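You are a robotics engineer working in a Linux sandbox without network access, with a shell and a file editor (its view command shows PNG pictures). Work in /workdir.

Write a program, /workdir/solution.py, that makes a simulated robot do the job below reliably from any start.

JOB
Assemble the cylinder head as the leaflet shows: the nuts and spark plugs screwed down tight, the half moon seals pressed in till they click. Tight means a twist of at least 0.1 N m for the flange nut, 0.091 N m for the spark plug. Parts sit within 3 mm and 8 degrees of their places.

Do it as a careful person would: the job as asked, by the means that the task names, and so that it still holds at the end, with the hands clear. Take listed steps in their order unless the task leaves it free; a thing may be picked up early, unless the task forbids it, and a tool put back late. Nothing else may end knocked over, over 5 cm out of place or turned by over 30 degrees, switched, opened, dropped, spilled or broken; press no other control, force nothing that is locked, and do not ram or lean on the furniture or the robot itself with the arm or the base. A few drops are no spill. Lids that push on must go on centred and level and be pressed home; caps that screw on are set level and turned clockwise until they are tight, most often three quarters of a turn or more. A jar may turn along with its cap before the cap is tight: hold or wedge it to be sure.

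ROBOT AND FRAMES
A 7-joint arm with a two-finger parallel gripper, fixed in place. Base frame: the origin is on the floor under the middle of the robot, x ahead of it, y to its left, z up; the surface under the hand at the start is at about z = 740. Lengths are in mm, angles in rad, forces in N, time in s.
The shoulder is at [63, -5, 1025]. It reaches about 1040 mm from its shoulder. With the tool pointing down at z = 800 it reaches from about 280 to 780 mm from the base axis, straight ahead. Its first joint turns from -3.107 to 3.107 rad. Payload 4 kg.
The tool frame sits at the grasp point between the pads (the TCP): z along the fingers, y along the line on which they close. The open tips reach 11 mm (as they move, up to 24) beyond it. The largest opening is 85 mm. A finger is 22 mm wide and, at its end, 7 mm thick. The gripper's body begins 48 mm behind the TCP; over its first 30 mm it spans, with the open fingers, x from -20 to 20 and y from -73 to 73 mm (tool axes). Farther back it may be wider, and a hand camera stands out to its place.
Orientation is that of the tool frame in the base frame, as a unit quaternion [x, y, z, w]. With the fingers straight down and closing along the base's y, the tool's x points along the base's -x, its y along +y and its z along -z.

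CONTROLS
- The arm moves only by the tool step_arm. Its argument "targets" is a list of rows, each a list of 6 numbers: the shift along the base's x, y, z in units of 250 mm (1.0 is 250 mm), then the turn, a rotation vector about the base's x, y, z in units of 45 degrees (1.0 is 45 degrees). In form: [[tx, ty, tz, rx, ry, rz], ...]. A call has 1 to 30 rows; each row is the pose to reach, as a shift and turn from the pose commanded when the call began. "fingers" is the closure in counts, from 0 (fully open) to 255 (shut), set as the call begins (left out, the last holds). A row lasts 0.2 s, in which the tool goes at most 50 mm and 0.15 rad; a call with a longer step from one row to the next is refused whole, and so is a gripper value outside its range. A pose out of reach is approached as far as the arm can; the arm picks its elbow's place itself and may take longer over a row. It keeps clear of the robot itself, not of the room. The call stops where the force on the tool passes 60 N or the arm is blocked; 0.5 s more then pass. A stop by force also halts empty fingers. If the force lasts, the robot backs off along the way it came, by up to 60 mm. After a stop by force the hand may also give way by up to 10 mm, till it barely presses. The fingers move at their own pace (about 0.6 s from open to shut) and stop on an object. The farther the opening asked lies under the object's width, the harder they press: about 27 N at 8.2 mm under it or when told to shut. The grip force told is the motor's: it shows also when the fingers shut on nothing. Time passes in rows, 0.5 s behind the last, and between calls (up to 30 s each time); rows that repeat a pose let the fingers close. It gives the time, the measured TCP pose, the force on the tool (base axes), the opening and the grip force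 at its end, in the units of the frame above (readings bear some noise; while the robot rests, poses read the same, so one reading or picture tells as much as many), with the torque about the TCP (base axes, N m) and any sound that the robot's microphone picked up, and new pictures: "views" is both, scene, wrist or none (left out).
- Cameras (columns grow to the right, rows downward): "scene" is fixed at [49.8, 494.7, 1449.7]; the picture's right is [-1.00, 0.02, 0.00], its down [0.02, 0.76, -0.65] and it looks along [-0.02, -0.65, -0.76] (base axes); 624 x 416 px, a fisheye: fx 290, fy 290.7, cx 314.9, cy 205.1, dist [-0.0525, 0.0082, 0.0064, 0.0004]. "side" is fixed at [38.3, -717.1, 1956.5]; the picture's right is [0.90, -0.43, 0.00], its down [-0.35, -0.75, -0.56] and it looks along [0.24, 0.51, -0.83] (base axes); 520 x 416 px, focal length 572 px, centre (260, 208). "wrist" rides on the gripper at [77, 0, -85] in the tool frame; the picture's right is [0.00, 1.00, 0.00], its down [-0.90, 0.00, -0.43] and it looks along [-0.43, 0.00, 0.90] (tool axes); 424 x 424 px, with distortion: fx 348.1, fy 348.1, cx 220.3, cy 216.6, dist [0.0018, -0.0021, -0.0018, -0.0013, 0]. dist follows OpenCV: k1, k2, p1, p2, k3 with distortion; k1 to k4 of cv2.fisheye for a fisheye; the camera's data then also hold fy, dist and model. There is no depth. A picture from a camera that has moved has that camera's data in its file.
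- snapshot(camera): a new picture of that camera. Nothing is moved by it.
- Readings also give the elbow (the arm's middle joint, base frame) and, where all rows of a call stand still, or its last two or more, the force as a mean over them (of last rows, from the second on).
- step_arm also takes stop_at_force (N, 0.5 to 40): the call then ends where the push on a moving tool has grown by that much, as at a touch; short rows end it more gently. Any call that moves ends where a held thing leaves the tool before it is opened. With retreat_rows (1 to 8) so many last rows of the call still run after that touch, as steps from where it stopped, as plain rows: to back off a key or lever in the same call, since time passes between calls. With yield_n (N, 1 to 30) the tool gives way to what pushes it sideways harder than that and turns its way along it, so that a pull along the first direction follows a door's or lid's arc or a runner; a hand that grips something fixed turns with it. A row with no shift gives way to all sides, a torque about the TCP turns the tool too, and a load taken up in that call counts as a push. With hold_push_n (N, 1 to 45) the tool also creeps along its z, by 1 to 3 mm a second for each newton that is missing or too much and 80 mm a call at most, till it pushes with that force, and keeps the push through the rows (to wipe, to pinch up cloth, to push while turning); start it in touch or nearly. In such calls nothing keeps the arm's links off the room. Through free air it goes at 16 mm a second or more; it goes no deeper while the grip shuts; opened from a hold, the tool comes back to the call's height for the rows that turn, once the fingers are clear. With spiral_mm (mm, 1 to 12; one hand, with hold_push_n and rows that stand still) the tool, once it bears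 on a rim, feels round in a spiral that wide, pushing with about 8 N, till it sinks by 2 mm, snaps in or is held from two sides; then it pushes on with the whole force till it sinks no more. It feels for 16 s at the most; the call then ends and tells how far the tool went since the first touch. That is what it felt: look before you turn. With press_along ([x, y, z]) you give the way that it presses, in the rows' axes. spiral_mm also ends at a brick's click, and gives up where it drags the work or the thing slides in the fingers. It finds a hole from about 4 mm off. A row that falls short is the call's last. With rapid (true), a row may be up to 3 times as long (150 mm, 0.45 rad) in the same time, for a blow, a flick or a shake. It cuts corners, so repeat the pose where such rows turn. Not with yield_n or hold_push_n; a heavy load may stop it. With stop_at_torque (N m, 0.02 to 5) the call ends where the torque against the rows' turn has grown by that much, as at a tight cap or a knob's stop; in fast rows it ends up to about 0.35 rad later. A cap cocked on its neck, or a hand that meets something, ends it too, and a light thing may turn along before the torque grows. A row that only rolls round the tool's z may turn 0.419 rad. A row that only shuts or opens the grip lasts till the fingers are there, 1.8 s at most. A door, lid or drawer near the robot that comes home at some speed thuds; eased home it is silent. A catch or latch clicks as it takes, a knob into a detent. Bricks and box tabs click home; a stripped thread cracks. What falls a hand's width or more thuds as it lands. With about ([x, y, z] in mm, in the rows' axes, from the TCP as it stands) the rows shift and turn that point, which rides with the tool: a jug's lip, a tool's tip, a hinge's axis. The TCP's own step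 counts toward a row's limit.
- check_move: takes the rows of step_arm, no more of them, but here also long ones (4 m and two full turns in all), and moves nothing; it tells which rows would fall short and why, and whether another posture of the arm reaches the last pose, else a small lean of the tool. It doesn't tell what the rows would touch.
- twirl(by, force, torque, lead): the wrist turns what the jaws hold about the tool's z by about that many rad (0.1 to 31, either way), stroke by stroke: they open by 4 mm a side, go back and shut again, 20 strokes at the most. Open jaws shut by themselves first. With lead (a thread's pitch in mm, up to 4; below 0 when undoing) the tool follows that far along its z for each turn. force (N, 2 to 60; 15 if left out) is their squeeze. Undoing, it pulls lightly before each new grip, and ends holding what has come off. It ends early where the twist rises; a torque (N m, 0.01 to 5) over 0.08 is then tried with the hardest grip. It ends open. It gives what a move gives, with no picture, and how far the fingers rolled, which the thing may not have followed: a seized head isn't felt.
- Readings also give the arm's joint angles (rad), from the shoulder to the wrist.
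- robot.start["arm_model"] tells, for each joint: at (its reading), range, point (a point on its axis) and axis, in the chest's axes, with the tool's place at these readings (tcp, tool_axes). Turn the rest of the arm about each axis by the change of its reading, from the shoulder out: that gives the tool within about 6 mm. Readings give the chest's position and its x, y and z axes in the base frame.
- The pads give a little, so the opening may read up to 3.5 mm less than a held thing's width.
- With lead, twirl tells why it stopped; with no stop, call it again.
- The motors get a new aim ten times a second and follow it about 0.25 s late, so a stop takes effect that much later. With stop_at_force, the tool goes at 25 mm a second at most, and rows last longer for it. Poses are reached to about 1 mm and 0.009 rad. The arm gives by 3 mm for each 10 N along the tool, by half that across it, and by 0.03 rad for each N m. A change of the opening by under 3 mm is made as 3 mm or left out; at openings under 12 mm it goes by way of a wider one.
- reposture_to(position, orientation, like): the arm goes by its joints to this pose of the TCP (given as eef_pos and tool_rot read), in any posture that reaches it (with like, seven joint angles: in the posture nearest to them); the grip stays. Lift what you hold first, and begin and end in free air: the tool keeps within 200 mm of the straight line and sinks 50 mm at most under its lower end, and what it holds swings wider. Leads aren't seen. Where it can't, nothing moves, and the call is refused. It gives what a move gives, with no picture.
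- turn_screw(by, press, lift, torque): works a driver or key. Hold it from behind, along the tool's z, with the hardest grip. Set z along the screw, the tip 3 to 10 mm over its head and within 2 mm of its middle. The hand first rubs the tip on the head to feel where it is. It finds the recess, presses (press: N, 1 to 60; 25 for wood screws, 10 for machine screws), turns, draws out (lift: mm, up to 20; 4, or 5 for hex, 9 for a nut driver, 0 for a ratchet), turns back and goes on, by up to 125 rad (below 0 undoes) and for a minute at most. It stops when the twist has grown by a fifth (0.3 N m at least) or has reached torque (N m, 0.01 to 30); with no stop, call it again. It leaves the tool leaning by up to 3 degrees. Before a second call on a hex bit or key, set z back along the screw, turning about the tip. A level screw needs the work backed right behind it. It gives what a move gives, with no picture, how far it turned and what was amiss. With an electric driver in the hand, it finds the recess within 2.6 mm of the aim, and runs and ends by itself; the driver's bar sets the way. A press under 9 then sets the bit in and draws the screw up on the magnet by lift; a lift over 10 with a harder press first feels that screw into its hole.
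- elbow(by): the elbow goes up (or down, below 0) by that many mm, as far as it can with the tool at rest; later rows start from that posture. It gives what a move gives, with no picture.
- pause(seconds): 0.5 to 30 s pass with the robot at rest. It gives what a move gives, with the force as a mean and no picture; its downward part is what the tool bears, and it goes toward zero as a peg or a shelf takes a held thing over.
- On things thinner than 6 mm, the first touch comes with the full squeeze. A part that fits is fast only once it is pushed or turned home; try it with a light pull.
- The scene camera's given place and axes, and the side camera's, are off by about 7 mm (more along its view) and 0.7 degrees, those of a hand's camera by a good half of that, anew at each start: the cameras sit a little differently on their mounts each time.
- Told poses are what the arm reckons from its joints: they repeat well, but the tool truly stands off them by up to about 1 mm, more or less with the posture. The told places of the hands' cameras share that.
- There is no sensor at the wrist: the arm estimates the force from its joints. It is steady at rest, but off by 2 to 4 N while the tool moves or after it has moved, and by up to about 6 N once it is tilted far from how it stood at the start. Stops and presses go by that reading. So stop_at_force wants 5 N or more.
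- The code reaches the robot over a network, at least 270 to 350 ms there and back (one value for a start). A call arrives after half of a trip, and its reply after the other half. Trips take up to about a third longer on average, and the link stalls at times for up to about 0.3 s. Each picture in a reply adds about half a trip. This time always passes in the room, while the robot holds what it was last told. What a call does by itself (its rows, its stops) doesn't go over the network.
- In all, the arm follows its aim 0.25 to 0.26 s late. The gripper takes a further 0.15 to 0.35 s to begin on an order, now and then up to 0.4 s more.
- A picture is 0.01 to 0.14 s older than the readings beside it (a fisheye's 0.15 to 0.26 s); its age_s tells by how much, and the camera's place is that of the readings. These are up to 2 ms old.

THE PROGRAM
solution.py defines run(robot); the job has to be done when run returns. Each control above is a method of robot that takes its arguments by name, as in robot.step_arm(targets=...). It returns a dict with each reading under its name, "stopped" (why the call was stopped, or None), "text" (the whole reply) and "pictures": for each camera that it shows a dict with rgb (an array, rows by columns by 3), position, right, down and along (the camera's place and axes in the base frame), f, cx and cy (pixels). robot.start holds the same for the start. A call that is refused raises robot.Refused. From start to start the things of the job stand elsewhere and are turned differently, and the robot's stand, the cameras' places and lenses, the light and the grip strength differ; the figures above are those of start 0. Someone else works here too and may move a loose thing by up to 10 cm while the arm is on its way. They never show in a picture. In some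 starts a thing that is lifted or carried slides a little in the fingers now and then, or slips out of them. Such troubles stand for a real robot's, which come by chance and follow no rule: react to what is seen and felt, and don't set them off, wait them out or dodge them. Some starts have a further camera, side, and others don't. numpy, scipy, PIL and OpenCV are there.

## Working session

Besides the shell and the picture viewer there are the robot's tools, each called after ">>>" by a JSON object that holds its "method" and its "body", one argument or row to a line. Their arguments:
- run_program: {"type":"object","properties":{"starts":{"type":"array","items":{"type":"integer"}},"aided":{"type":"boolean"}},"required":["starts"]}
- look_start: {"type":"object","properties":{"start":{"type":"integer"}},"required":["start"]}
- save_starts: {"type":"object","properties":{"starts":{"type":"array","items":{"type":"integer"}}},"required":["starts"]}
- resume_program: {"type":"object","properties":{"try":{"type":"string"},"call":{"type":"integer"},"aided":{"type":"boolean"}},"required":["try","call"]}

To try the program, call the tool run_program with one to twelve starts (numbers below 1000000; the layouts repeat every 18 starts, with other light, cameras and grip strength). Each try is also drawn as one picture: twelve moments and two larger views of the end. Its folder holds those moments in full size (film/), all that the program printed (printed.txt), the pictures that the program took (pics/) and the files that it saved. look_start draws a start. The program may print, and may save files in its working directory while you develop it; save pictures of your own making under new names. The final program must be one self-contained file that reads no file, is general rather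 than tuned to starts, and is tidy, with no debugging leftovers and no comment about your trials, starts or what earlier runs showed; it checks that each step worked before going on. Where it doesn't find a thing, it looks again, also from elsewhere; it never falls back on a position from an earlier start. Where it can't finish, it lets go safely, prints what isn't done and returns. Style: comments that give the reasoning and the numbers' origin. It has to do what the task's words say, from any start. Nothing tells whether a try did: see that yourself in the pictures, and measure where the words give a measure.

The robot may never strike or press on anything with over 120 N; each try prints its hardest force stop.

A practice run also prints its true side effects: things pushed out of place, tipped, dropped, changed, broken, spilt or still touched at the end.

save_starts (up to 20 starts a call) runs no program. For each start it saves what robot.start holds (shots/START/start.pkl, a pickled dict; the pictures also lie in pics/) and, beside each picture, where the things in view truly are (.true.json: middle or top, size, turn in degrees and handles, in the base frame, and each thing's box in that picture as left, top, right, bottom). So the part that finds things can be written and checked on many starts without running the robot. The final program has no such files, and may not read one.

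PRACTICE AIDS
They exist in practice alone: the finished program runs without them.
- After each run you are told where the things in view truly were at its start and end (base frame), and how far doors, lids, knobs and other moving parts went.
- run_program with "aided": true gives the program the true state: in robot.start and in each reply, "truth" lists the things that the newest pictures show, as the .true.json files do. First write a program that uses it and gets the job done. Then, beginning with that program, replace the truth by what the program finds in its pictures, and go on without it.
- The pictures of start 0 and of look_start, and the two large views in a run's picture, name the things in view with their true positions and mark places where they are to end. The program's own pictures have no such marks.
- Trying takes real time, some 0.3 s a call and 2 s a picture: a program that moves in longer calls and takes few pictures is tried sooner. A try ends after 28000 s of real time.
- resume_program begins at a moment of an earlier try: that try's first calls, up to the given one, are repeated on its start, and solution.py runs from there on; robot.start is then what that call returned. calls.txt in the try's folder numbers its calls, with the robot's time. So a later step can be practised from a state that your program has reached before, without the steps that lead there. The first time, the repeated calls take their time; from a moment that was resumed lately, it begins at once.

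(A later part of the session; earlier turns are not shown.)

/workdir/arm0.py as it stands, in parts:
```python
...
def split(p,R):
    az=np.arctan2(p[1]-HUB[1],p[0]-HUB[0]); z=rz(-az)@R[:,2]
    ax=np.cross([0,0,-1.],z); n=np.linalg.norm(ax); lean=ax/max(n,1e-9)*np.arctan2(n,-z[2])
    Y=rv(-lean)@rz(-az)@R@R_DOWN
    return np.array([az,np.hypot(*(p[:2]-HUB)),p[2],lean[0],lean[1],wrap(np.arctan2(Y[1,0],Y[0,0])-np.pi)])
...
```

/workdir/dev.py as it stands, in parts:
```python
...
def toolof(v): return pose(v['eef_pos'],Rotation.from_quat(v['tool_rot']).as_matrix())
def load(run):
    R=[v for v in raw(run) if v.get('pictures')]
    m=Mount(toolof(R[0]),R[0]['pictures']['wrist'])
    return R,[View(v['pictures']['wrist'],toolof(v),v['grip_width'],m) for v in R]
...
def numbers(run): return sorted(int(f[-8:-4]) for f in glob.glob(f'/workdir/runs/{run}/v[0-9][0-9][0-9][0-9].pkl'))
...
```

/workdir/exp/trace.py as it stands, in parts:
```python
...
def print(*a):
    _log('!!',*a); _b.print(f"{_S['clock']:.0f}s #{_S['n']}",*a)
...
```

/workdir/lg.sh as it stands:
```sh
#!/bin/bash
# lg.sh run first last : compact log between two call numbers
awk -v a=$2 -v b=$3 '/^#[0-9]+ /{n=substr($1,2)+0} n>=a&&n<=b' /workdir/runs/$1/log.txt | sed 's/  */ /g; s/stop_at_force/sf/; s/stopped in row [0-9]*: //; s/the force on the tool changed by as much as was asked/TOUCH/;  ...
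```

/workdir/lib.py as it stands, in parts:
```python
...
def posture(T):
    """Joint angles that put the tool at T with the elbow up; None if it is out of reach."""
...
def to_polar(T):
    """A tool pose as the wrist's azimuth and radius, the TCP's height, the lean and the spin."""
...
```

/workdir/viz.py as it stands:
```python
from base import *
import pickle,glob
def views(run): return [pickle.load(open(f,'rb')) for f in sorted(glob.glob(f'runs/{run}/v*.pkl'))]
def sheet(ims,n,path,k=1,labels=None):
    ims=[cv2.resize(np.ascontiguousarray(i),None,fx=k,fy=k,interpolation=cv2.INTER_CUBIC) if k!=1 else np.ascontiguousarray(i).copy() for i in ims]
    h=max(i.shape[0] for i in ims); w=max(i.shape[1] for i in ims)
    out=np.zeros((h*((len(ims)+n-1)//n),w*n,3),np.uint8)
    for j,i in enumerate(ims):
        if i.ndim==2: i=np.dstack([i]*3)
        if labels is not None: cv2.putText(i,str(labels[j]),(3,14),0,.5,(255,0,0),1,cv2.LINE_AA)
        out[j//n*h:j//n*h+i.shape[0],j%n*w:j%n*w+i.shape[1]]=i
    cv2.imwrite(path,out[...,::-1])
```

>>> {"method": "run_program", "body": {
  "starts": [19,22,24,25,26,34],
  "aided": true
}}

```text
start 19: the program ran to its end; ended at 1996 s after 353 calls; force stops 0; side effects: none; picture: runs/024_start19/film.png
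truly, at the start (base frame, mm): cylinder head middle [542.0, -174.0, 803.0], turned -71.0 degrees; bucket tappet middle [534.0, 120.0, 761.0], turned -21.0 degrees; bucket tappet middle [515.0, 75.0, 761.0], turned -90.0 degrees; bucket tappet middle [580.0, 145.0, 761.0], turned -90.0 degrees; bucket tappet middle [580.0, 75.0, 761.0], turned -90.0 degrees; camshaft middle [550.0, -435.0, 781.0], turned 0.0 degrees; cam bearing cap middle [426.0, -555.0, 758.0], turned 162.0 degrees; cam bearing cap middle [693.0, -523.0, 756.0], turned -47.0 degrees; flange nut middle [590.0, -529.0, 754.0], turned 135.0 degrees; flange nut middle [386.0, -341.0, 745.0], turned -3.0 degrees; flange nut middle [470.0, -601.0, 747.0], turned -14.0 degrees; flange nut middle [505.0, -663.0, 745.0], turned -143.0 degrees; spark plug middle [440.0, 145.0, 782.0], turned -90.0 degrees; spark plug middle [440.0, 75.0, 782.0], turned -90.0 degrees; half moon seal middle [382.0, 57.0, 749.0], turned 11.0 degrees; half moon seal middle [634.0, 98.0, 758.0], turned 31.0 degrees
truly, at the end (base frame, mm): cylinder head middle [542.0, -174.0, 803.0], turned -71.0 degrees; bucket tappet middle [580.0, -211.0, 813.0], turned -108.0 degrees; bucket tappet middle [532.0, -69.0, 813.0], turned 176.0 degrees; bucket tappet middle [598.0, -264.0, 813.0], turned -170.0 degrees; bucket tappet middle [550.0, -122.0, 813.0], turned -173.0 degrees; camshaft middle [565.0, -166.0, 838.0], turned 109.0 degrees; cam bearing cap middle [541.0, -95.0, 847.0], turned 109.0 degrees; cam bearing cap middle [589.0, -237.0, 847.0], turned 108.0 degrees; flange nut middle [613.0, -229.0, 862.0], turned 128.0 degrees; flange nut middle [565.0, -245.0, 862.0], turned 7.0 degrees; flange nut middle [565.0, -87.0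, 862.0], turned -53.0 degrees; flange nut middle [517.0, -103.0, 862.0], turned -172.0 degrees; spark plug middle [464.0, -137.0, 827.0], turned -128.0 degrees; spark plug middle [503.0, -250.0, 827.0], turned -126.0 degrees; half moon seal middle [517.0, -23.0, 830.0], turned 108.0 degrees; half moon seal middle [613.0, -309.0, 830.0], turned 109.0 degrees
226s #60 Trying again: the jaws did not shut on the tappet as they should.
367s #104 Trying again: the bearing cap slipped out of the jaws.
525s #156 Trying again: the flange nut slipped out of the jaws.
1994s #352 The cylinder head is assembled.
1996s #353 end

start 22: the program ran to its end; ended at 1890 s after 306 calls; force stops 0; side effects: none; picture: runs/024_start22/film.png
truly, at the start (base frame, mm): cylinder head middle [410.0, -382.0, 803.0], turned 64.0 degrees; bucket tappet middle [600.0, -146.0, 761.0], turned -71.0 degrees; bucket tappet middle [555.0, -161.0, 761.0], turned -141.0 degrees; bucket tappet middle [647.0, -193.0, 761.0], turned 86.0 degrees; bucket tappet middle [595.0, -212.0, 761.0], turned -141.0 degrees; camshaft middle [223.0, -555.0, 781.0], turned -45.0 degrees; cam bearing cap middle [131.0, -407.0, 749.0], turned 161.0 degrees; cam bearing cap middle [-33.0, -604.0, 749.0], turned -147.0 degrees; flange nut middle [129.0, -607.0, 754.0], turned -30.0 degrees; flange nut middle [257.0, -687.0, 754.0], turned -1.0 degrees; flange nut middle [245.0, -790.0, 745.0], turned 83.0 degrees; flange nut middle [40.0, -709.0, 745.0], turned 69.0 degrees; spark plug middle [562.0, -59.0, 782.0], turned -141.0 degrees; spark plug middle [508.0, -103.0, 782.0], turned -141.0 degrees; half moon seal middle [458.0, -79.0, 749.0], turned -139.0 degrees; half moon seal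 middle [750.0, -193.0, 750.0], turned 153.0 degrees
truly, at the end (base frame, mm): cylinder head middle [410.0, -382.0, 803.0], turned 64.0 degrees; bucket tappet middle [408.0, -330.0, 813.0], turned -175.0 degrees; bucket tappet middle [343.0, -464.0, 813.0], turned 119.0 degrees; bucket tappet middle [433.0, -279.0, 813.0], turned -15.0 degrees; bucket tappet middle [368.0, -414.0, 813.0], turned 131.0 degrees; camshaft middle [388.0, -373.0, 838.0], turned 64.0 degrees; cam bearing cap middle [421.0, -305.0, 847.0], turned -116.0 degrees; cam bearing cap middle [355.0, -440.0, 847.0], turned 64.0 degrees; flange nut middle [377.0, -450.0, 862.0], turned -36.0 degrees; flange nut middle [398.0, -294.0, 862.0], turned 21.0 degrees; flange nut middle [333.0, -428.0, 862.0], turned 141.0 degrees; flange nut middle [443.0, -316.0, 862.0], turned 84.0 degrees; spark plug middle [439.0, -464.0, 827.0], turned -167.0 degrees; spark plug middle [492.0, -356.0, 827.0], turned -139.0 degrees; half moon seal middle [322.0, -508.0, 830.0], turned -116.0 degrees; half moon seal middle [454.0, -236.0, 830.0], turned 64.0 degrees
1888s #305 The cylinder head is assembled.
1890s #306 end

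start 24: the program ran to its end; ended at 436 s after 154 calls; force stops 0; side effects: none; picture: runs/024_start24/film.png
truly, at the start (base frame, mm): cylinder head middle [486.0, 321.0, 803.0], turned -45.0 degrees; bucket tappet middle [191.0, 537.0, 761.0], turned -45.0 degrees; bucket tappet middle [221.0, 504.0, 761.0], turned -145.0 degrees; bucket tappet middle [237.0, 583.0, 761.0], turned -45.0 degrees; bucket tappet middle [278.0, 548.0, 761.0], turned 56.0 degrees; camshaft middle [626.0, 152.0, 781.0], turned 45.0 degrees; cam bearing cap middle [837.0, 119.0, 754.0], turned -126.0 degrees; cam bearing cap middle [791.0, 160.0, 758.0], turned 137.0 degrees; flange nut middle [629.0, 82.0, 754.0], turned -54.0 degrees; flange nut middle [599.0, -56.0, 745.0], turned -34.0 degrees; flange nut middle [469.0, 55.0, 745.0], turned -19.0 degrees; flange nut middle [752.0, 81.0, 754.0], turned -2.0 degrees; spark plug middle [138.0, 484.0, 782.0], turned -45.0 degrees; spark plug middle [187.0, 435.0, 782.0], turned -45.0 degrees; half moon seal middle [338.0, 717.0, 749.0], turned 164.0 degrees; half moon seal middle [150.0, 383.0, 749.0], turned 64.0 degrees
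truly, at the end (base frame, mm): cylinder head middle [486.0, 321.0, 803.0], turned -45.0 degrees; bucket tappet middle [191.0, 537.0, 761.0], turned -45.0 degrees; bucket tappet middle [244.0, 484.0, 761.0], turned -150.0 degrees; bucket tappet middle [237.0, 583.0, 761.0], turned -45.0 degrees; bucket tappet middle [278.0, 548.0, 761.0], turned 56.0 degrees; camshaft middle [626.0, 152.0, 781.0], turned 45.0 degrees; cam bearing cap middle [837.0, 119.0, 754.0], turned -126.0 degrees; cam bearing cap middle [791.0, 160.0, 758.0], turned 137.0 degrees; flange nut middle [629.0, 82.0, 754.0], turned -54.0 degrees; flange nut middle [599.0, -56.0, 745.0], turned -34.0 degrees; flange nut middle [469.0, 55.0, 745.0], turned -19.0 degrees; flange nut middle [752.0, 81.0, 754.0], turned -2.0 degrees; spark plug middle [138.0, 484.0, 782.0], turned -45.0 degrees; spark plug middle [187.0, 435.0, 782.0], turned -45.0 degrees; half moon seal middle [338.0, 717.0, 749.0], turned 164.0 degrees; half moon seal middle [150.0, 383.0, 749.0], turned 64.0 degrees
111s #27 Trying again: the hand can't get to the tappet's place.
141s #38 Trying again: the hand can't get to the tappet's place.
170s #49 Trying again: the hand can't get to the tappet's place.
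198s #60 Trying again: the hand can't get to the tappet's place.
226s #71 Trying again: the hand can't get to the tappet's place.
254s #82 Trying again: the hand can't get to the tappet's place.
282s #93 Trying again: the hand can't get to the tappet's place.
311s #104 Trying again: the hand can't get to the tappet's place.
340s #115 Trying again: the hand can't get to the tappet's place.
368s #126 Trying again: the hand can't get to the tappet's place.
395s #137 Trying again: the hand can't get to the tappet's place.
424s #148 Trying again: the hand can't get to the tappet's place.
433s #153 Not finished: the tappet could not be fitted. Still to fit: 4 x tappet, 1 x camshaft, 2 x bearing cap, 4 x flange nut, 2 x half moon seal, 2 x spark plug.
435s #154 end

start 25: the program ran to its end; ended at 1812 s after 291 calls; force stops 0; side effects: none; picture: runs/024_start25/film.png
truly, at the start (base frame, mm): cylinder head middle [441.0, -119.0, 803.0], turned 97.0 degrees; bucket tappet middle [416.0, 196.0, 761.0], turned -89.0 degrees; bucket tappet middle [402.0, 138.0, 761.0], turned -171.0 degrees; bucket tappet middle [481.0, 196.0, 761.0], turned -89.0 degrees; bucket tappet middle [481.0, 126.0, 761.0], turned -89.0 degrees; camshaft middle [450.0, -385.0, 781.0], turned 0.0 degrees; cam bearing cap middle [588.0, -519.0, 758.0], turned 33.0 degrees; cam bearing cap middle [467.0, -583.0, 749.0], turned 63.0 degrees; flange nut middle [433.0, -456.0, 754.0], turned -77.0 degrees; flange nut middle [390.0, -630.0, 745.0], turned -159.0 degrees; flange nut middle [302.0, -582.0, 745.0], turned -156.0 degrees; flange nut middle [461.0, -497.0, 754.0], turned 140.0 degrees; spark plug middle [341.0, 195.0, 782.0], turned -89.0 degrees; spark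 plug middle [341.0, 125.0, 782.0], turned -89.0 degrees; half moon seal middle [601.0, 254.0, 749.0], turned -164.0 degrees; half moon seal middle [604.0, 112.0, 749.0], turned 33.0 degrees
truly, at the end (base frame, mm): cylinder head middle [441.0, -119.0, 803.0], turned 97.0 degrees; bucket tappet middle [412.0, -74.0, 813.0], turned 153.0 degrees; bucket tappet middle [429.0, -223.0, 813.0], turned 83.0 degrees; bucket tappet middle [423.0, -168.0, 813.0], turned 154.0 degrees; bucket tappet middle [405.0, -19.0, 813.0], turned 166.0 degrees; camshaft middle [417.0, -121.0, 838.0], turned 97.0 degrees; cam bearing cap middle [426.0, -196.0, 847.0], turned 97.0 degrees; cam bearing cap middle [408.0, -47.0, 847.0], turned 97.0 degrees; flange nut middle [401.0, -199.0, 862.0], turned -65.0 degrees; flange nut middle [433.0, -44.0, 862.0], turned -126.0 degrees; flange nut middle [383.0, -50.0, 862.0], turned -127.0 degrees; flange nut middle [451.0, -193.0, 862.0], turned 175.0 degrees; spark plug middle [495.0, -52.0, 827.0], turned -109.0 degrees; spark plug middle [509.0, -171.0, 827.0], turned -138.0 degrees; half moon seal middle [435.0, -271.0, 830.0], turned -84.0 degrees; half moon seal middle [399.0, 29.0, 830.0], turned 96.0 degrees
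1809s #290 The cylinder head is assembled.
1812s #291 end

start 26: the program ran to its end; ended at 1839 s after 284 calls; force stops 0; side effects: none; picture: runs/024_start26/film.png
truly, at the start (base frame, mm): cylinder head middle [370.0, 342.0, 803.0], turned -57.0 degrees; bucket tappet middle [146.0, 565.0, 761.0], turned -124.0 degrees; bucket tappet middle [205.0, 523.0, 761.0], turned -45.0 degrees; bucket tappet middle [202.0, 619.0, 761.0], turned -45.0 degrees; bucket tappet middle [231.0, 567.0, 761.0], turned 75.0 degrees; camshaft middle [590.0, 187.0, 781.0], turned 45.0 degrees; cam bearing cap middle [718.0, 87.0, 756.0], turned 18.0 degrees; cam bearing cap middle [683.0, -8.0, 749.0], turned 133.0 degrees; flange nut middle [651.0, 156.0, 754.0], turned -45.0 degrees; flange nut middle [784.0, 187.0, 754.0], turned 47.0 degrees; flange nut middle [463.0, 149.0, 745.0], turned 53.0 degrees; flange nut middle [752.0, 218.0, 754.0], turned -17.0 degrees; spark plug middle [103.0, 520.0, 782.0], turned -45.0 degrees; spark plug middle [152.0, 470.0, 782.0], turned -45.0 degrees; half moon seal middle [474.0, 445.0, 749.0], turned 32.0 degrees; half moon seal middle [27.0, 550.0, 749.0], turned -180.0 degrees
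truly, at the end (base frame, mm): cylinder head middle [371.0, 342.0, 803.0], turned -57.0 degrees; bucket tappet middle [447.0, 269.0, 813.0], turned -88.0 degrees; bucket tappet middle [365.0, 395.0, 813.0], turned 7.0 degrees; bucket tappet middle [334.0, 442.0, 813.0], turned 2.0 degrees; bucket tappet middle [416.0, 316.0, 813.0], turned 123.0 degrees; camshaft middle [391.0, 355.0, 838.0], turned 123.0 degrees; cam bearing cap middle [431.0, 292.0, 847.0], turned 123.0 degrees; cam bearing cap middle [350.0, 419.0, 847.0], turned -57.0 degrees; flange nut middle [410.0, 278.0, 862.0], turned 22.0 degrees; flange nut middle [371.0, 432.0, 862.0], turned 83.0 degrees; flange nut middle [452.0, 306.0, 862.0], turned 141.0 degrees; flange nut middle [329.0, 404.0, 862.0], turned 25.0 degrees; spark plug middle [286.0, 359.0, 827.0], turned -69.0 degrees; spark plug middle [351.0, 258.0, 827.0], turned -69.0 degrees; half moon seal middle [473.0, 228.0, 830.0], turned -57.0 degrees; half moon seal middle [309.0, 482.0, 830.0], turned 123.0 degrees
1836s #283 The cylinder head is assembled.
1838s #284 end

start 34: the program ran to its end; ended at 1927 s after 315 calls; force stops 0; side effects: none; picture: runs/024_start34/film.png
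truly, at the start (base frame, mm): cylinder head middle [512.0, 277.0, 803.0], turned -44.0 degrees; bucket tappet middle [226.0, 502.0, 761.0], turned -45.0 degrees; bucket tappet middle [276.0, 453.0, 761.0], turned -45.0 degrees; bucket tappet middle [301.0, 538.0, 761.0], turned -141.0 degrees; bucket tappet middle [322.0, 499.0, 761.0], turned -45.0 degrees; camshaft middle [661.0, 117.0, 781.0], turned 45.0 degrees; cam bearing cap middle [438.0, 132.0, 749.0], turned 95.0 degrees; cam bearing cap middle [905.0, 172.0, 749.0], turned 136.0 degrees; flange nut middle [725.0, 65.0, 754.0], turned -153.0 degrees; flange nut middle [553.0, -29.0, 745.0], turned 12.0 degrees; flange nut middle [785.0, -39.0, 745.0], turned 55.0 degrees; flange nut middle [626.0, 327.0, 745.0], turned -56.0 degrees; spark plug middle [173.0, 449.0, 782.0], turned -45.0 degrees; spark plug middle [223.0, 400.0, 782.0], turned -45.0 degrees; half moon seal middle [204.0, 578.0, 749.0], turned 145.0 degrees; half moon seal middle [185.0, 344.0, 749.0], turned 4.0 degrees
truly, at the end (base frame, mm): cylinder head middle [512.0, 277.0, 803.0], turned -44.0 degrees; bucket tappet middle [454.0, 366.0, 813.0], turned -162.0 degrees; bucket tappet middle [562.0, 262.0, 813.0], turned -168.0 degrees; bucket tappet middle [494.0, 327.0, 813.0], turned 98.0 degrees; bucket tappet middle [603.0, 223.0, 813.0], turned -163.0 degrees; camshaft middle [529.0, 294.0, 838.0], turned 136.0 degrees; cam bearing cap middle [583.0, 243.0, 847.0], turned -44.0 degrees; cam bearing cap middle [474.0, 346.0, 847.0], turned -44.0 degrees; flange nut middle [600.0, 261.0, 862.0], turned -146.0 degrees; flange nut middle [457.0, 329.0, 862.0], turned 34.0 degrees; flange nut middle [492.0, 365.0, 862.0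], turned 34.0 degrees; flange nut middle [565.0, 225.0, 862.0], turned -28.0 degrees; spark plug middle [426.0, 274.0, 827.0], turned -70.0 degrees; spark plug middle [512.0, 191.0, 827.0], turned -100.0 degrees; half moon seal middle [420.0, 399.0, 830.0], turned 137.0 degrees; half moon seal middle [637.0, 190.0, 830.0], turned -44.0 degrees
136s #32 Trying again: the tappet is no longer where it was.
733s #168 Trying again: the flange nut slipped out of the jaws.
1924s #314 The cylinder head is assembled.
1926s #315 end
```

```bash
cd /workdir; ./lg.sh 024_start24 14 40 220
```

```text
#14 31s look_from_above<sweep<survey 12 [703.1 101.5 1061.6] F [-0.5 0.6 0.5] w 85.1 PIC
#15 33s unwind<look_from_above<sweep 2 [702.1 102.2 1100.1] F [0.6 -0.6 -1.5] w 85.1 
#16 40s unwind<look_from_above<sweep reposture_to {'position': [553.7825039715046, 78.60558995154912, 1110.0], 'like': [0.15786607845203748, 0.45801299163079423, 0.0, 1.0584606487807102, 1.5070159850994616e-18, 1.6251190
#17 43s look_from_above<sweep<survey 9 [674.9 -212. 1061.4] F [-0.2 -0.7 -0.4] w 85.1 PIC
#18 49s look_from_above<portray<survey 22 [413.9 396.8 991.6] F [-0.5 -0.1 -0.5] w 85.1 PIC
#19 53s look_from_above<portray<survey 15 [438.7 368.2 999.3] F [-0.2 -1.4 -0.7] w 85.1 PIC
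#20 55s look_from_above<portray<survey 6 [597.6 315.3 983.] F [-0.1 -0.6 1.1] w 85.1 PIC
#21 59s look_from_above<portray<survey 14 [556.9 235.6 992.9] F [-0.3 -0.8 -0.8] w 85.1 PIC
 puzzle_out: [584. 428. 781.] camshaft [617.8 429.9 798.4 -17. -42.6 32.4] m0.06 TRUE d=[8.2 -277.9 -17.4] yaw 45.0 tilt 0
 scan: bearing cap [791.7 161.2 751.7 -4.7 -0.9 137.1] m0.86 TRUE d=[-0.7 -1.2 6.3] yaw 137.0 tilt 0 bearing cap [838.8 120.1 750.2 7.7 -7.8 53.3] m0.80 TRUE d=[-1.8 -1.1 3.8] yaw -126.0 tilt 9 bearing cap [568.2 88.1 76
 survey: [-1.9 1.9 1.4 0.2 -0.2 -0.2] 
 cylinder head [503.5 337.2 740. -0. 0. -45.5] m1.00 TRUE d=[-17.5 -16.2 63.] yaw -45.0 tilt 0 
 leaflet [603.7 358.6 740. -0. -0. 134.6] m0.45 
 plugs' board [240.5 537.7 739.7 -0. -0. -45.1] m0.89 
 bearing cap [791.7 161.2 751.7 -4.7 -0.9 137.1] m0.86 TRUE d=[-0.7 -1.2 6.3] yaw 137.0 tilt 0 
 bearing cap [838.8 120.1 750.2 7.7 -7.8 53.3] m0.80 TRUE d=[-1.8 -1.1 3.8] yaw -126.0 tilt 9 
 bearing cap [568.2 88.1 761.9 20.1 9.8 132.4] m0.41 TRUE d=[222.8 71.9 -3.9] yaw 137.0 tilt 0 
 tappet [237. 584.3 758.6 0.4 -0.7 1.5] m0.62 TRUE d=[0. -1.3 2.4] yaw -45.0 tilt 0 
 tappet [278.3 548.2 760.1 -0.3 0.9 0.3] m0.61 TRUE d=[-0.3 -0.2 0.9] yaw 56.0 tilt 0 
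 tappet [221. 505.2 757.1 -0.1 0.6 3.5] m0.67 TRUE d=[0. -1.2 3.9] yaw -145.0 tilt 0 
 tappet [190.8 538.2 758.5 0.8 0.9 11.4] m0.61 TRUE d=[0.2 -1.2 2.5] yaw -45.0 tilt 0 
 half moon seal [149.7 383.4 747.1 1.4 1.3 64.2] m0.73 TRUE d=[0.3 -0.4 1.9] yaw 64.0 tilt 0 
 spark plug [137.7 484.8 781.5 0. 0.3 43.2] m0.63 TRUE d=[0.3 -0.8 0.5] yaw -45.0 tilt 0 
 flange nut [599.4 -55.5 744.6 0.1 -1. 55.5] m0.68 TRUE d=[-0.4 -0.5 0.4] yaw -34.0 tilt 0 
 spark plug [189.2 434.8 787.5 0.5 0.5 46.7] m0.71 TRUE d=[-2.2 0.2 -5.5] yaw -45.0 tilt 0 
 flange nut [751.7 81.5 755.7 -0.3 -3.1 36.6] m0.68 TRUE d=[0.3 -0.5 -1.7] yaw -2.0 tilt 0 
 flange nut [469.3 54.8 744.5 -3.3 2.2 7.4] m0.73 TRUE d=[-0.3 0.2 0.5] yaw -19.0 tilt 0 
 flange nut [628.4 82.7 746.1 -177.4 -0.6 12.9] m0.72 TRUE d=[0.6 -0.7 7.9] yaw -54.0 tilt 0 
#22 95s go<look<look_closely 26 [-317.7 -77.4 92.2] F [1. 0.9 -0.1] w 85.1 PIC
#23 100s go<look<look_closely 17 [-339.5 -88.1 89.1] F [2.1 0.2 -0.9] w 85.1 PIC
 review: was tappet [221. 505.2 757.1 -0.1 0.6 3.5] m0.67 TRUE d=[0. -1.2 3.9] yaw -145.0 tilt 0 
 now tappet [221.6 504.1 760.7 0. -0. 29.5] m0.69 TRUE d=[-0.6 -0.1 0.3] yaw -145.0 tilt 0
 direct: (array([0. , 0. , 26.9, 180. , 0. , 60.]), 38)
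#24 105s go<reach_for<pick 13 {'fingers': 141} [-316.1 -84.8 69.9] F [0. -0.6 -0.7] w 38.5 PIC
 fit reach_for tappet n1 d=[0.1 -0.1 -0. -0.1 -0.1 5.1] m0.71 seen94
#25 108s reach_for<pick 10 {'sf': 8} [-317.2 -84.4 24.9] F [0.9 -0.7 -0.6] w 38.5 
#26 110s jaws<pick 1 {'fingers': 207} [-317.1 -84.2 23.9] F [0.9 -0.6 -0.4] w 27.5 PIC
 in_hand: [-0. 0.1 -0.5 -0.2 0.2 0.] m0.78 TRUE d=[-0.3 -0. 0.3] yaw -145.0 tilt 0
#27 111s pick 3 [-317.1 -83.8 53.7] F [0.9 -1.8 -0.5] w 27.5 
!! Trying again: the hand can't get to the tappet's place.
#28 113s recover 3 [-316.5 -84.1 84.2] F [-0.7 -0.6 -2.5] w 27.5 
 putting_down: [244.2 484.6 787.9 180. 0. 69.2]
#29 114s go<put_down<recover 4 [-287.2 -81.8 48.3] F [0.6 0.3 -0.9] w 27.5 
#30 117s put_down<recover 12 {'sf': 7} [-286.8 -81.5 23.9] F [0.4 -1.4 1.] w 27.5 TOUCH
#31 118s jaws<release<put_down 1 {'fingers': 141} [-286.7 -81.6 24.8] F [0.3 -1.4 0.7] w 38.5
#32 120s release<put_down<recover 4 [-286.6 -81.5 70.8] F [2.5 -0.6 -1.4] w 38.5 
#33 122s go<look<look_closely 3 [-287.1 -75.6 94.7] F [-1.6 -2.3 -1.2] w 85.1 PIC
#34 127s go<look<look_closely 21 [-291.8 -85. 96.2] F [1.4 -1.3 -0.5] w 85.1 PIC
 review: was tappet [244.2 484.3 760.6 0.2 0.2 9.1] m2.00 TRUE d=[-0.2 -0.3 0.4] yaw -166.0 tilt 0 
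 now tappet [244.5 484.2 760.7 0. 0. 47.5] m0.67 TRUE d=[-0.5 -0.2 0.3] yaw -166.0 tilt 0
 direct: (array([0. , 0. , 26.9, 180. , 0. , 15.]), 38)
#35 135s go<reach_for<pick 21 {'fingers': 141} [-286.6 -82.7 70.4] F [0.9 -0.5 -1.4] w 37.6 PIC
 fit reach_for tappet n1 d=[-0.4 -0.2 -0.1 -0.1 -0. 7.1] m0.72 seen94
#36 138s reach_for<pick 9 {'sf': 8} [-285.9 -82. 23.3] F [-1.1 -0.6 -0.9] w 37.6 
#37 140s jaws<pick 1 {'fingers': 207} [-286.2 -81.3 23.4] F [1.9 -0.6 1.4] w 27.9 PIC
 in_hand: [-0.1 0.1 -0.3 0.4 0.2 0.] m0.78 TRUE d=[0.3 -0.1 0.3] yaw -166.0 tilt 0
#38 141s pick 3 [-285.7 -81.7 53.5] F [-0.4 -0.6 -1.7] w 27.9 
!! Trying again: the hand can't get to the tappet's place.
#39 143s recover 3 [-286.3 -82. 83.1] F [1.5 -0.8 -1.] w 27.9 
 putting_down: [244.2 484.5 787.3 180. 0. 69.2]
#40 144s go<put_down<recover 3 [-286. -81.4 48.3] F [-0.2 -1.5 -2.1] w 27.9 
```

View /workdir/runs/024_start24/film.png

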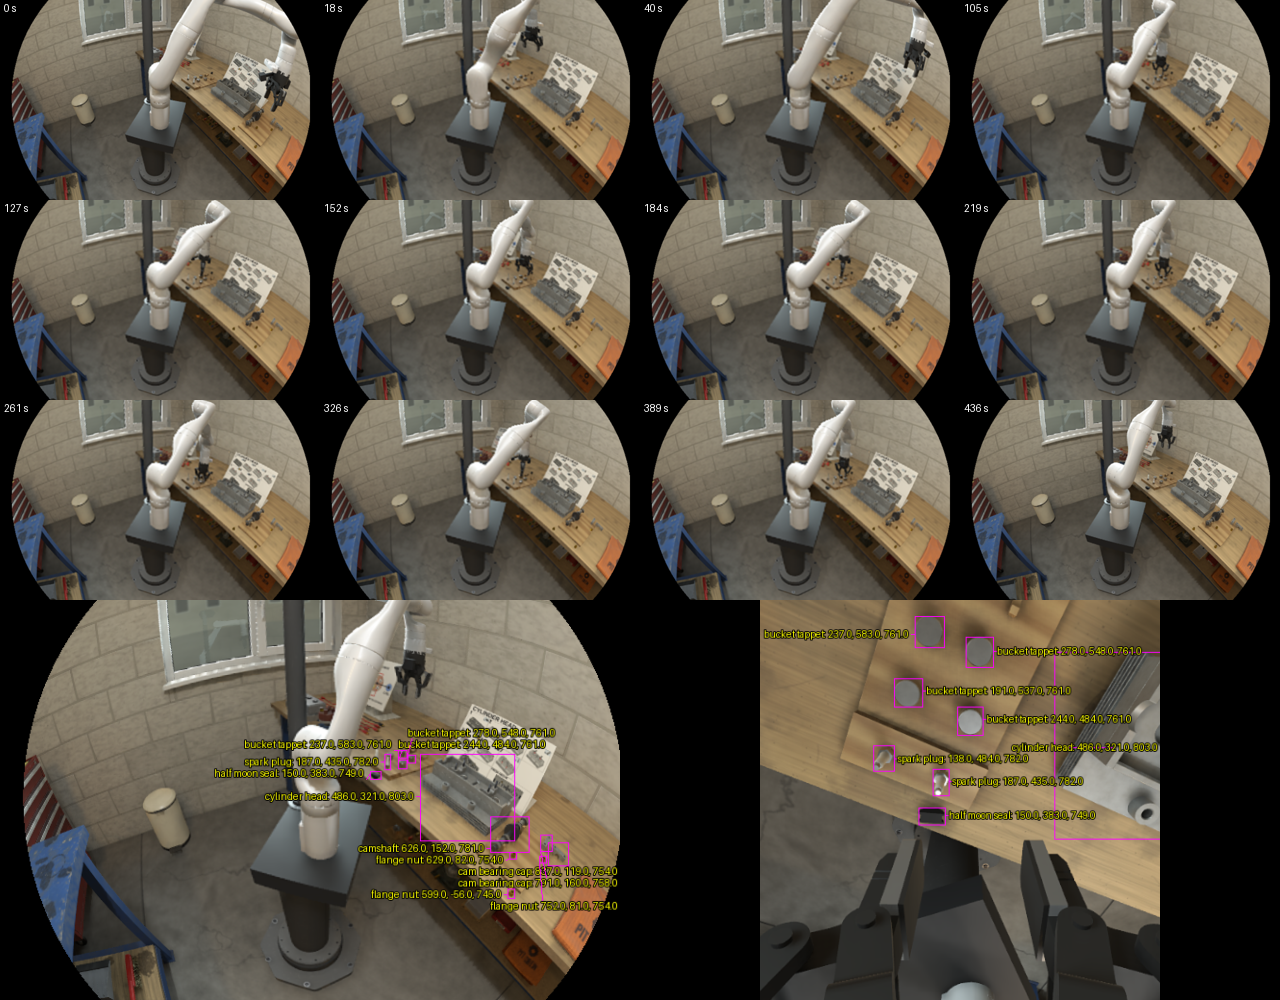

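```bash
cd /workdir; cat dev.py exp/t31.py; ./lg.sh 024_start24 1 14 150
```

```text
import pickle,glob,time
from lib import *
from viz import sheet,views as raw
np.set_printoptions(precision=2,suppress=True,linewidth=200)
def runname(s): return f'006_start{s}' if s<9 else f'007_start{s}'
def toolof(v): return pose(v['eef_pos'],Rotation.from_quat(v['tool_rot']).as_matrix())
def load(run):
    R=[v for v in raw(run) if v.get('pictures')]
    m=Mount(toolof(R[0]),R[0]['pictures']['wrist'])
    return R,[View(v['pictures']['wrist'],toolof(v),v['grip_width'],m) for v in R]
def truths(s):
    out={}
    for f in glob.glob(f'/workdir/shots/{s}/pics/*.true.json'):
        import json; j=json.load(open(f))
        for t in (j if isinstance(j,list) else j['things']): out[(t['name'],tuple(t['centre']))]=t
    return list(out.values())
def headpose(t): return pose([*t['centre'][:2],740],rot(Z*rad(t['yaw'])))@pose([0,23.5,0])
def draw(view,things,z=2,crop=None,at=None,blockers=()):
    im=view.rgb; o=np.zeros(2)
    if crop:
        c=np.clip(view.project(things[0][1][:3,3] if at is None else at).astype(int),crop,424-crop); im=im[c[1]-crop:c[1]+crop,c[0]-crop:c[0]+crop]; o=c-crop
    im=cv2.resize(im,None,fx=z,fy=z,interpolation=cv2.INTER_CUBIC)
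    for k,(sh,T) in enumerate(things):
        for u in view.outline(sh,T,blockers)[1]-o: cv2.circle(im,tuple(np.round(((u+.5)*z-.5)*16).astype(int)),13,[(255,0,0),(0,255,0),(0,128,255)][k%3],-1,cv2.LINE_AA,4)
    return im
def show(T): return np.r_[T[:3,3],np.degrees(Rotation.from_matrix(T[:3,:3]).as_euler('xyz'))]
NAMES={'bucket tappet':TAPPET,'cam bearing cap':CAP,'camshaft':CAMSHAFT,'flange nut':NUT,'half moon seal':SEAL,'spark plug':PLUG}
def survey(s):
    m,H,tr=pickle.load(open('tmp/cal.pkl','rb'))[s]; R,V=load(runname(s)); V[0].mount.T=m
    return V,H,tr
SH={s.name:s for s in (HEAD,LEAFLET,PLUG_BOARD,CAM_BOARD,*NAMES.values())}
def rec(run,n,m=None):
    """a traced picture: (reply, view)"""
    r=pickle.load(open(f'/workdir/runs/{run}/v{n:04d}.pkl','rb'))
    if m is None:
        m=Mount(toolof(r),r['pictures']['wrist']); m.T=r['mount']; m.wood=r['wood']
        if np.ndim(m.wood)==0: m.learn_wood([View(q['pictures']['wrist'],toolof(q),85,m) for q in [pickle.load(open(f'/workdir/runs/{run}/v{k:04d}.pkl','rb')) for k in numbers(run)[:6]]])
    return r,View(r['pictures']['wrist'],toolof(r),r['grip_width'],m)
def numbers(run): return sorted(int(f[-8:-4]) for f in glob.glob(f'/workdir/runs/{run}/v[0-9][0-9][0-9][0-9].pkl'))
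def things(r): return [Thing(SH[n],T,k) for n,T,k in r['things']]
def trueof(r,shape,p):
    L=[t for t in r.get('truth',[]) if NAMES.get(t['name']) is shape]
    return min(L,key=lambda t:norm(t['centre']-p)) if L else None
def replay(run,n):
    """the scene as the program knew it at picture n: (reply, view, scene, planner)"""
    r,v=rec(run,n); th=things(r)
    p=Plan.__new__(Plan); p.views=[]; p.cells=np.moveaxis(np.indices(p.SIZE),0,-1)*p.CELL+p.CORNER
    p.edges,p.__dict__['bare']=pickle.load(open(f'/workdir/runs/{run}/plan.pkl','rb'))
    sc=Scene(p,th[0]); k=1
    if 'fitted' in r: sc.fitted=[(SH[n],T) for n,T in r['fitted']]; k+=len(sc.fitted); sc.losses=r['losses']
    while 'fitted' not in r and k<len(th) and k<=len(STEPS) and th[k].shape is STEPS[k-1][0] and norm(apply(th[0].T,STEPS[k-1][1][:3,3])-th[k].at)<4: sc.fitted.append(STEPS[k-1]); k+=1
    sc.furniture=[t for t in th[k:] if t.shape in (LEAFLET,*BOARDS)]; sc.loose=[t for t in th[k:] if t not in sc.furniture]
    return r,v,sc,Planner(sc,v.mount)
# replay of the survey
from dev import *
import sys
def survey_of(run):
    ns=numbers(run); R=[]
    for n in ns:
        r=pickle.load(open(f'runs/{run}/v{n:04d}.pkl','rb'))
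        if r['things']: break
        R.append(r)
    m=Mount(toolof(R[0]),R[0]['pictures']['wrist'])
    V=[View(r['pictures']['wrist'],toolof(r),r['grip_width'],m) for r in R]
    tr={}
    for r in R:
        for t in r.get('truth',[]): tr[t['name'],tuple(np.round(np.array(t['centre'])/5))]=t
    return V,list(tr.values())
if __name__=='__main__':
  for run in sys.argv[1:]:
    V,tr=survey_of(run); m=V[0].mount; t0=time.time()
    m.learn_wood(V[:6]); head=find_head(Plan(V[:6])); fit=calibrate(head,V[-4:])
    sc=Scene(Plan(V[:-4]),Thing(HEAD,fit.T)); sc.take_stock(V)
    print(run,len(V),f'match {fit.match:.2f} {time.time()-t0:.0f}s',[(t.shape.name,round(t.merit,2)) for t in sc.furniture])
    used=set()
    for t in tr:
        if t['name'] in NAMES:
            c=np.array(t['centre']); b=min(sc.loose,key=lambda q:norm(q.at-c))
            if norm(b.at-c)>12: print('   MISSED',t['name'],c.round())
            else:
                used.add(id(b))
                if b.shape is not NAMES[t['name']]: print('   WRONG',t['name'],'as',b.shape.name,round(b.merit,2))
    for q in sc.loose:
        if id(q) not in used: print('   FALSE',q.shape.name,q.at.round(),f'm{q.merit:.2f} credit {sc.credit(q,q.shape):.2f}')
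    print('   least credit',sorted(round(sc.credit(q,q.shape),2) for q in sc.loose if id(q) in used)[:3])
#1 4s look_from_above<sweep<survey 18 [60.4 -431.7 1066.6] F [0.7 -0.9 0.] w 85.1 PIC
#2 7s look_from_above<sweep<survey 8 [315. -348.4 1066.3] F [-0.2 -1.5 -1.7] w 85.1 PIC
#3 10s look_from_above<sweep<survey 8 [470.8 -132.2 1067.2] F [0.1 -1.3 -1.2] w 85.1 PIC
#4 12s look_from_above<sweep<survey 8 [470.4 134.4 1066.3] F [0. -0.4 -0.7] w 85.1 PIC
#5 15s look_from_above<sweep<survey 8 [313.1 349.4 1066.6] F [-0.4 -1.8 -0.8] w 85.1 PIC
#6 16s look_from_above<sweep<survey 8 [276.7 360.3 1066.9] F [1.1 -1.3 -1.3] w 85.1 PIC out of reach, approached as far as the arm can: row 2 (row 2: 
#7 18s look_from_above<sweep<survey 1 [276.9 360.4 1066.9] F [1.2 -1.2 -1.2] w 85.1 PIC
#8 21s look_from_above<sweep<survey 10 [274.6 364. 1068.] F [0.1 -0.7 -1.1] w 85.1 PIC out of reach, approached as far as the arm can: row 1 (row 1: j
#9 22s look_from_above<sweep<survey 1 [274.7 364.1 1067.9] F [0.1 -0.7 -1.1] w 85.1 PIC
#10 23s look_from_above<sweep<survey 7 [276.1 366.4 1068.] F [0. -0.8 -0.2] w 85.1 PIC out of reach, approached as far as the arm can: row 1 (row 1: j
#11 25s look_from_above<sweep<survey 1 [276.1 366.4 1068.] F [-0.2 -0.9 -0.1] w 85.1 PIC
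#12 27s look_from_above<sweep<survey 8 [340.3 375.8 1067.3] F [1. -1.1 0.5] w 85.1 PIC out of reach, approached as far as the arm can: row 2 (row 2: j
#13 28s look_from_above<sweep<survey 1 [340.2 375.8 1067.1] F [1. -1. 0.6] w 85.1 PIC
#14 31s look_from_above<sweep<survey 12 [703.1 101.5 1061.6] F [-0.5 0.6 0.5] w 85.1 PIC
```

```bash
cd /workdir; grep -a "out of reach" runs/024_*/log.txt | cut -c1-420; cat > tmp/q1.py <<'EOF'
from dev import *
import sys
for run in sys.argv[1:]:
    print(run)
    for n in numbers(run)[:20]:
        r=pickle.load(open(f'runs/{run}/v{n:04d}.pkl','rb'))
        print(n,np.array(r['joint angles']),r['eef_pos'],[l for l in r['text'].split('\n') if 'reach' in l])
EOF
./py tmp/q1.py 024_start24
```

```text
runs/024_start24/log.txt:#6 16s look_from_above<sweep<survey 8 {'fingers': 0} [ 276.7  360.3 1066.9] F [ 1.1 -1.3 -1.3] w 85.1 PIC out of reach, approached as far as the arm can: row 2 (row 2: joint 1 at its end (1 is at the shoulder); short by 38.0 mm and 0.087 rad)
runs/024_start24/log.txt:#8 21s look_from_above<sweep<survey 10 {'fingers': 0} [ 274.6  364.  1068. ] F [ 0.1 -0.7 -1.1] w 85.1 PIC out of reach, approached as far as the arm can: row 1 (row 1: joint 1 at its end (1 is at the shoulder); short by 38.0 mm and 0.087 rad)
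runs/024_start24/log.txt:#10 23s look_from_above<sweep<survey 7 {'fingers': 0} [ 276.1  366.4 1068. ] F [ 0.  -0.8 -0.2] w 85.1 PIC out of reach, approached as far as the arm can: row 1 (row 1: joint 1 at its end (1 is at the shoulder); short by 36.0 mm and 0.035 rad)
runs/024_start24/log.txt:#12 27s look_from_above<sweep<survey 8 {'fingers': 0} [ 340.3  375.8 1067.3] F [ 1.  -1.1  0.5] w 85.1 PIC out of reach, approached as far as the arm can: row 2 (row 2: joint 1 at its end (1 is at the shoulder); short by 22.0 mm and 0.035 rad)
024_start24
1 [ 0.52 -0.47  1.63  1.63  0.55  1.34 -0.51] [60.4, -429.8, 1077.5] []
2 [ 1.16 -0.47  1.64  1.62  0.55  1.35 -0.51] [313.9, -346.9, 1077.2] []
3 [ 1.78 -0.45  1.65  1.62  0.54  1.33 -0.49] [469.0, -131.6, 1078.1] []
4 [ 2.41 -0.45  1.66  1.63  0.53  1.33 -0.48] [468.5, 133.8, 1077.2] []
5 [ 3.04 -0.45  1.66  1.62  0.53  1.33 -0.48] [312.0, 347.9, 1077.5] []
6 [ 3.06 -0.44  1.6   1.66  0.52  1.32 -0.49] [275.7, 358.6, 1077.8] ['out of reach, approached as far as the arm can: row 2 (row 2: joint 1 at its end (1 is at the shoulder); short by 38.0 mm and 0.087 rad)']
7 [ 3.06 -0.44  1.6   1.66  0.52  1.32 -0.49] [275.9, 358.7, 1077.8] []
8 [ 3.06 -0.46  1.56  1.66  0.55  1.32 -0.52] [273.6, 362.2, 1078.9] ['out of reach, approached as far as the arm can: row 1 (row 1: joint 1 at its end (1 is at the shoulder); short by 38.0 mm and 0.087 rad)']
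9 [ 3.06 -0.46  1.56  1.66  0.55  1.32 -0.52] [273.7, 362.2, 1078.8] []
10 [ 3.06 -0.45  1.58  1.66  0.54  1.31 -0.5 ] [275.1, 364.5, 1078.9] ['out of reach, approached as far as the arm can: row 1 (row 1: joint 1 at its end (1 is at the shoulder); short by 36.0 mm and 0.035 rad)']
11 [ 3.06 -0.45  1.58  1.66  0.54  1.31 -0.5 ] [275.1, 364.5, 1078.9] []
12 [ 3.06 -0.54  1.61  1.61  0.67  1.29 -0.56] [338.7, 373.5, 1078.0] ['out of reach, approached as far as the arm can: row 2 (row 2: joint 1 at its end (1 is at the shoulder); short by 22.0 mm and 0.035 rad)']
13 [ 3.06 -0.54  1.61  1.61  0.67  1.29 -0.56] [338.6, 373.5, 1077.8] []
14 [ 2.7  -0.76  1.91  1.2   0.91  1.25 -0.51] [698.6, 100.8, 1071.7] []
17 [-0.25  0.51  0.15  1.18 -0.11  1.03  0.07] [670.6, -210.6, 1071.5] []
18 [ 0.55  0.63 -0.56  1.21  0.33  1.39  1.31] [413.9, 396.8, 1002.7] []
19 [ 0.68  0.35 -0.17  1.61  0.15  0.89 -0.26] [436.0, 366.2, 1009.9] []
20 [ 0.52  1.02 -0.11  0.39  0.11  1.87  0.09] [598.8, 316.2, 994.0] []
21 [ 0.55  0.61  0.22  1.15 -0.13  1.4  -1.45] [556.9, 235.6, 1004.0] []
22 [ 1.09  0.76 -0.29  1.46  0.24  0.96 -0.39] [225.7, 509.8, 843.3] []
```

```bash
cd /workdir; cat > tmp/q2.py <<'EOF'
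from dev import *
for f in sorted(glob.glob('shots/*/start.pkl'),key=lambda f:int(f.split('/')[1])):
    r=pickle.load(open(f,'rb')); T=toolof(r); q=posture(T)
    print(f.split('/')[1],np.array(r['joint angles']),q,r['eef_pos'])
for run in sorted(glob.glob('runs/024_*')):
    run=run[5:]; Q=[]
    for n in numbers(run):
        r=pickle.load(open(f'runs/{run}/v{n:04d}.pkl','rb')); q=np.array(r['joint angles']); Q.append([n,q[2],q[0]-to_polar(toolof(r))[0],q[0],q[1]])
    Q=np.array(Q); print(run,abs(Q).max(0),(abs(Q[:,1])>1.3).sum(),(abs(Q[:,2])>1.3).sum(),len(Q))
EOF
./py tmp/q2.py; grep -ac reposture runs/024_*/log.txt
```

```text
0 [ 0.51  0.47 -0.21  1.3   0.1   1.38  2.43] [ 0.64  0.46  0.    1.31 -0.    1.38  2.5 ] [455.6, 295.4, 1032.6]
1 [-1.11  0.08  0.04  1.58 -0.    1.48 -2.  ] [-1.14  0.08  0.    1.58  0.    1.48 -2.01] [206.4, -314.5, 1105.9]
2 [ 1.52  0.14 -0.01  1.56  0.    1.45  1.6 ] [1.54 0.14 0.   1.56 0.   1.45 1.6 ] [71.7, 369.4, 1093.5]
3 [ 0.99  0.3  -0.03  1.55  0.01  1.29  2.11] [1.02 0.3  0.   1.56 0.   1.29 2.12] [282.0, 363.4, 1029.7]
4 [-1.43  0.34  0.02  1.44 -0.01  1.36 -1.7 ] [-1.43  0.34  0.    1.44  0.    1.36 -1.71] [121.0, -443.5, 1047.6]
5 [ 0.01  0.41 -0.63  1.4   0.24  1.41  2.5 ] [0.43 0.34 0.   1.42 0.   1.38 2.72] [470.0, 185.5, 1052.3]
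6 [-0.5   0.6  -0.91  1.38  0.47  1.38  2.74] [ 0.02  0.44  0.    1.41 -0.    1.29  3.13] [543.2, 8.6, 1008.5]
7 [-0.03  0.21  0.35  1.41 -0.07  1.54 -2.77] [-0.3   0.21  0.    1.4   0.    1.53 -2.85] [444.7, -117.0, 1115.5]
8 [ 1.08  0.27  0.04  1.38 -0.01  1.49  2.09] [1.06 0.27 0.   1.38 0.   1.49 2.08] [267.9, 370.5, 1095.8]
9 [-0.08  0.23  0.41  1.53 -0.09  1.4  -2.64] [-0.39  0.23  0.    1.52 -0.    1.39 -2.75] [433.0, -155.0, 1069.8]
10 [ 0.96  0.6   1.57  1.57 -0.6   1.57 -2.53] [0.04 0.25 0.   1.54 0.   1.35 3.1 ] [469.6, 17.3, 1054.4]
11 [ 1.3   0.11 -0.01  1.61  0.    1.42  1.83] [ 1.31  0.11  0.    1.61 -0.    1.42  1.83] [150.7, 344.8, 1087.4]
12 [ 0.64  0.29 -0.12  1.29  0.03  1.56  2.39] [0.72 0.28 0.   1.3  0.   1.56 2.42] [384.0, 285.9, 1116.3]
13 [-0.68  0.44 -1.11  1.59  0.4   1.36  2.66] [ 0.08  0.24  0.    1.62 -0.    1.29  3.07] [458.3, 31.7, 1036.3]
14 [ 0.05  0.29 -0.6   1.51  0.17  1.39  2.48] [0.5  0.23 0.   1.53 0.   1.38 2.64] [417.0, 194.1, 1064.9]
15 [ 1.55  0.37 -0.04  1.45  0.01  1.32  1.55] [1.58 0.37 0.   1.45 0.   1.32 1.56] [55.4, 456.3, 1029.6]
16 [-0.41  0.34 -1.04  1.62  0.3   1.35  2.47] [0.36 0.19 0.   1.65 0.   1.31 2.78] [416.4, 136.0, 1047.3]
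17 [ 0.04  0.28 -0.59  1.51  0.16  1.4   2.5 ] [0.48 0.23 0.   1.53 0.   1.38 2.66] [419.7, 187.1, 1066.8]
118 [ 1.19  0.36 -0.02  1.53  0.01  1.25  1.93] [1.2  0.35 0.   1.54 0.   1.25 1.94] [219.9, 415.0, 1011.0]
219 [-0.34  0.24  0.49  1.37 -0.11  1.55 -2.32] [-0.7   0.23  0.    1.36  0.    1.55 -2.44] [375.6, -265.3, 1117.8]
320 [ 1.58  0.36 -0.01  1.35  0.    1.43  1.56] [1.58 0.36 0.   1.36 0.   1.43 1.56] [54.0, 459.1, 1063.9]
421 [ 0.1   0.29 -0.6   1.47  0.16  1.43  2.43] [ 0.55  0.23  0.    1.49 -0.    1.42  2.59] [406.9, 213.9, 1077.9]
024_start19 [352.     1.33   0.91   1.97   1.35] 1 0 182
024_start22 [305.     1.33   0.9    2.04   1.3 ] 1 0 156
024_start24 [147.     1.91   2.55   3.06   1.02] 14 14 67
024_start25 [290.     1.97   2.19   1.39   1.31] 2 1 152
024_start26 [283.     1.34   0.99   1.7    1.27] 1 0 152
024_start34 [314.     1.3    0.98   1.69   1.42] 1 0 165
runs/024_start19/log.txt:0
runs/024_start22/log.txt:0
runs/024_start24/log.txt:1
runs/024_start25/log.txt:1
runs/024_start26/log.txt:0
runs/024_start34/log.txt:0
```

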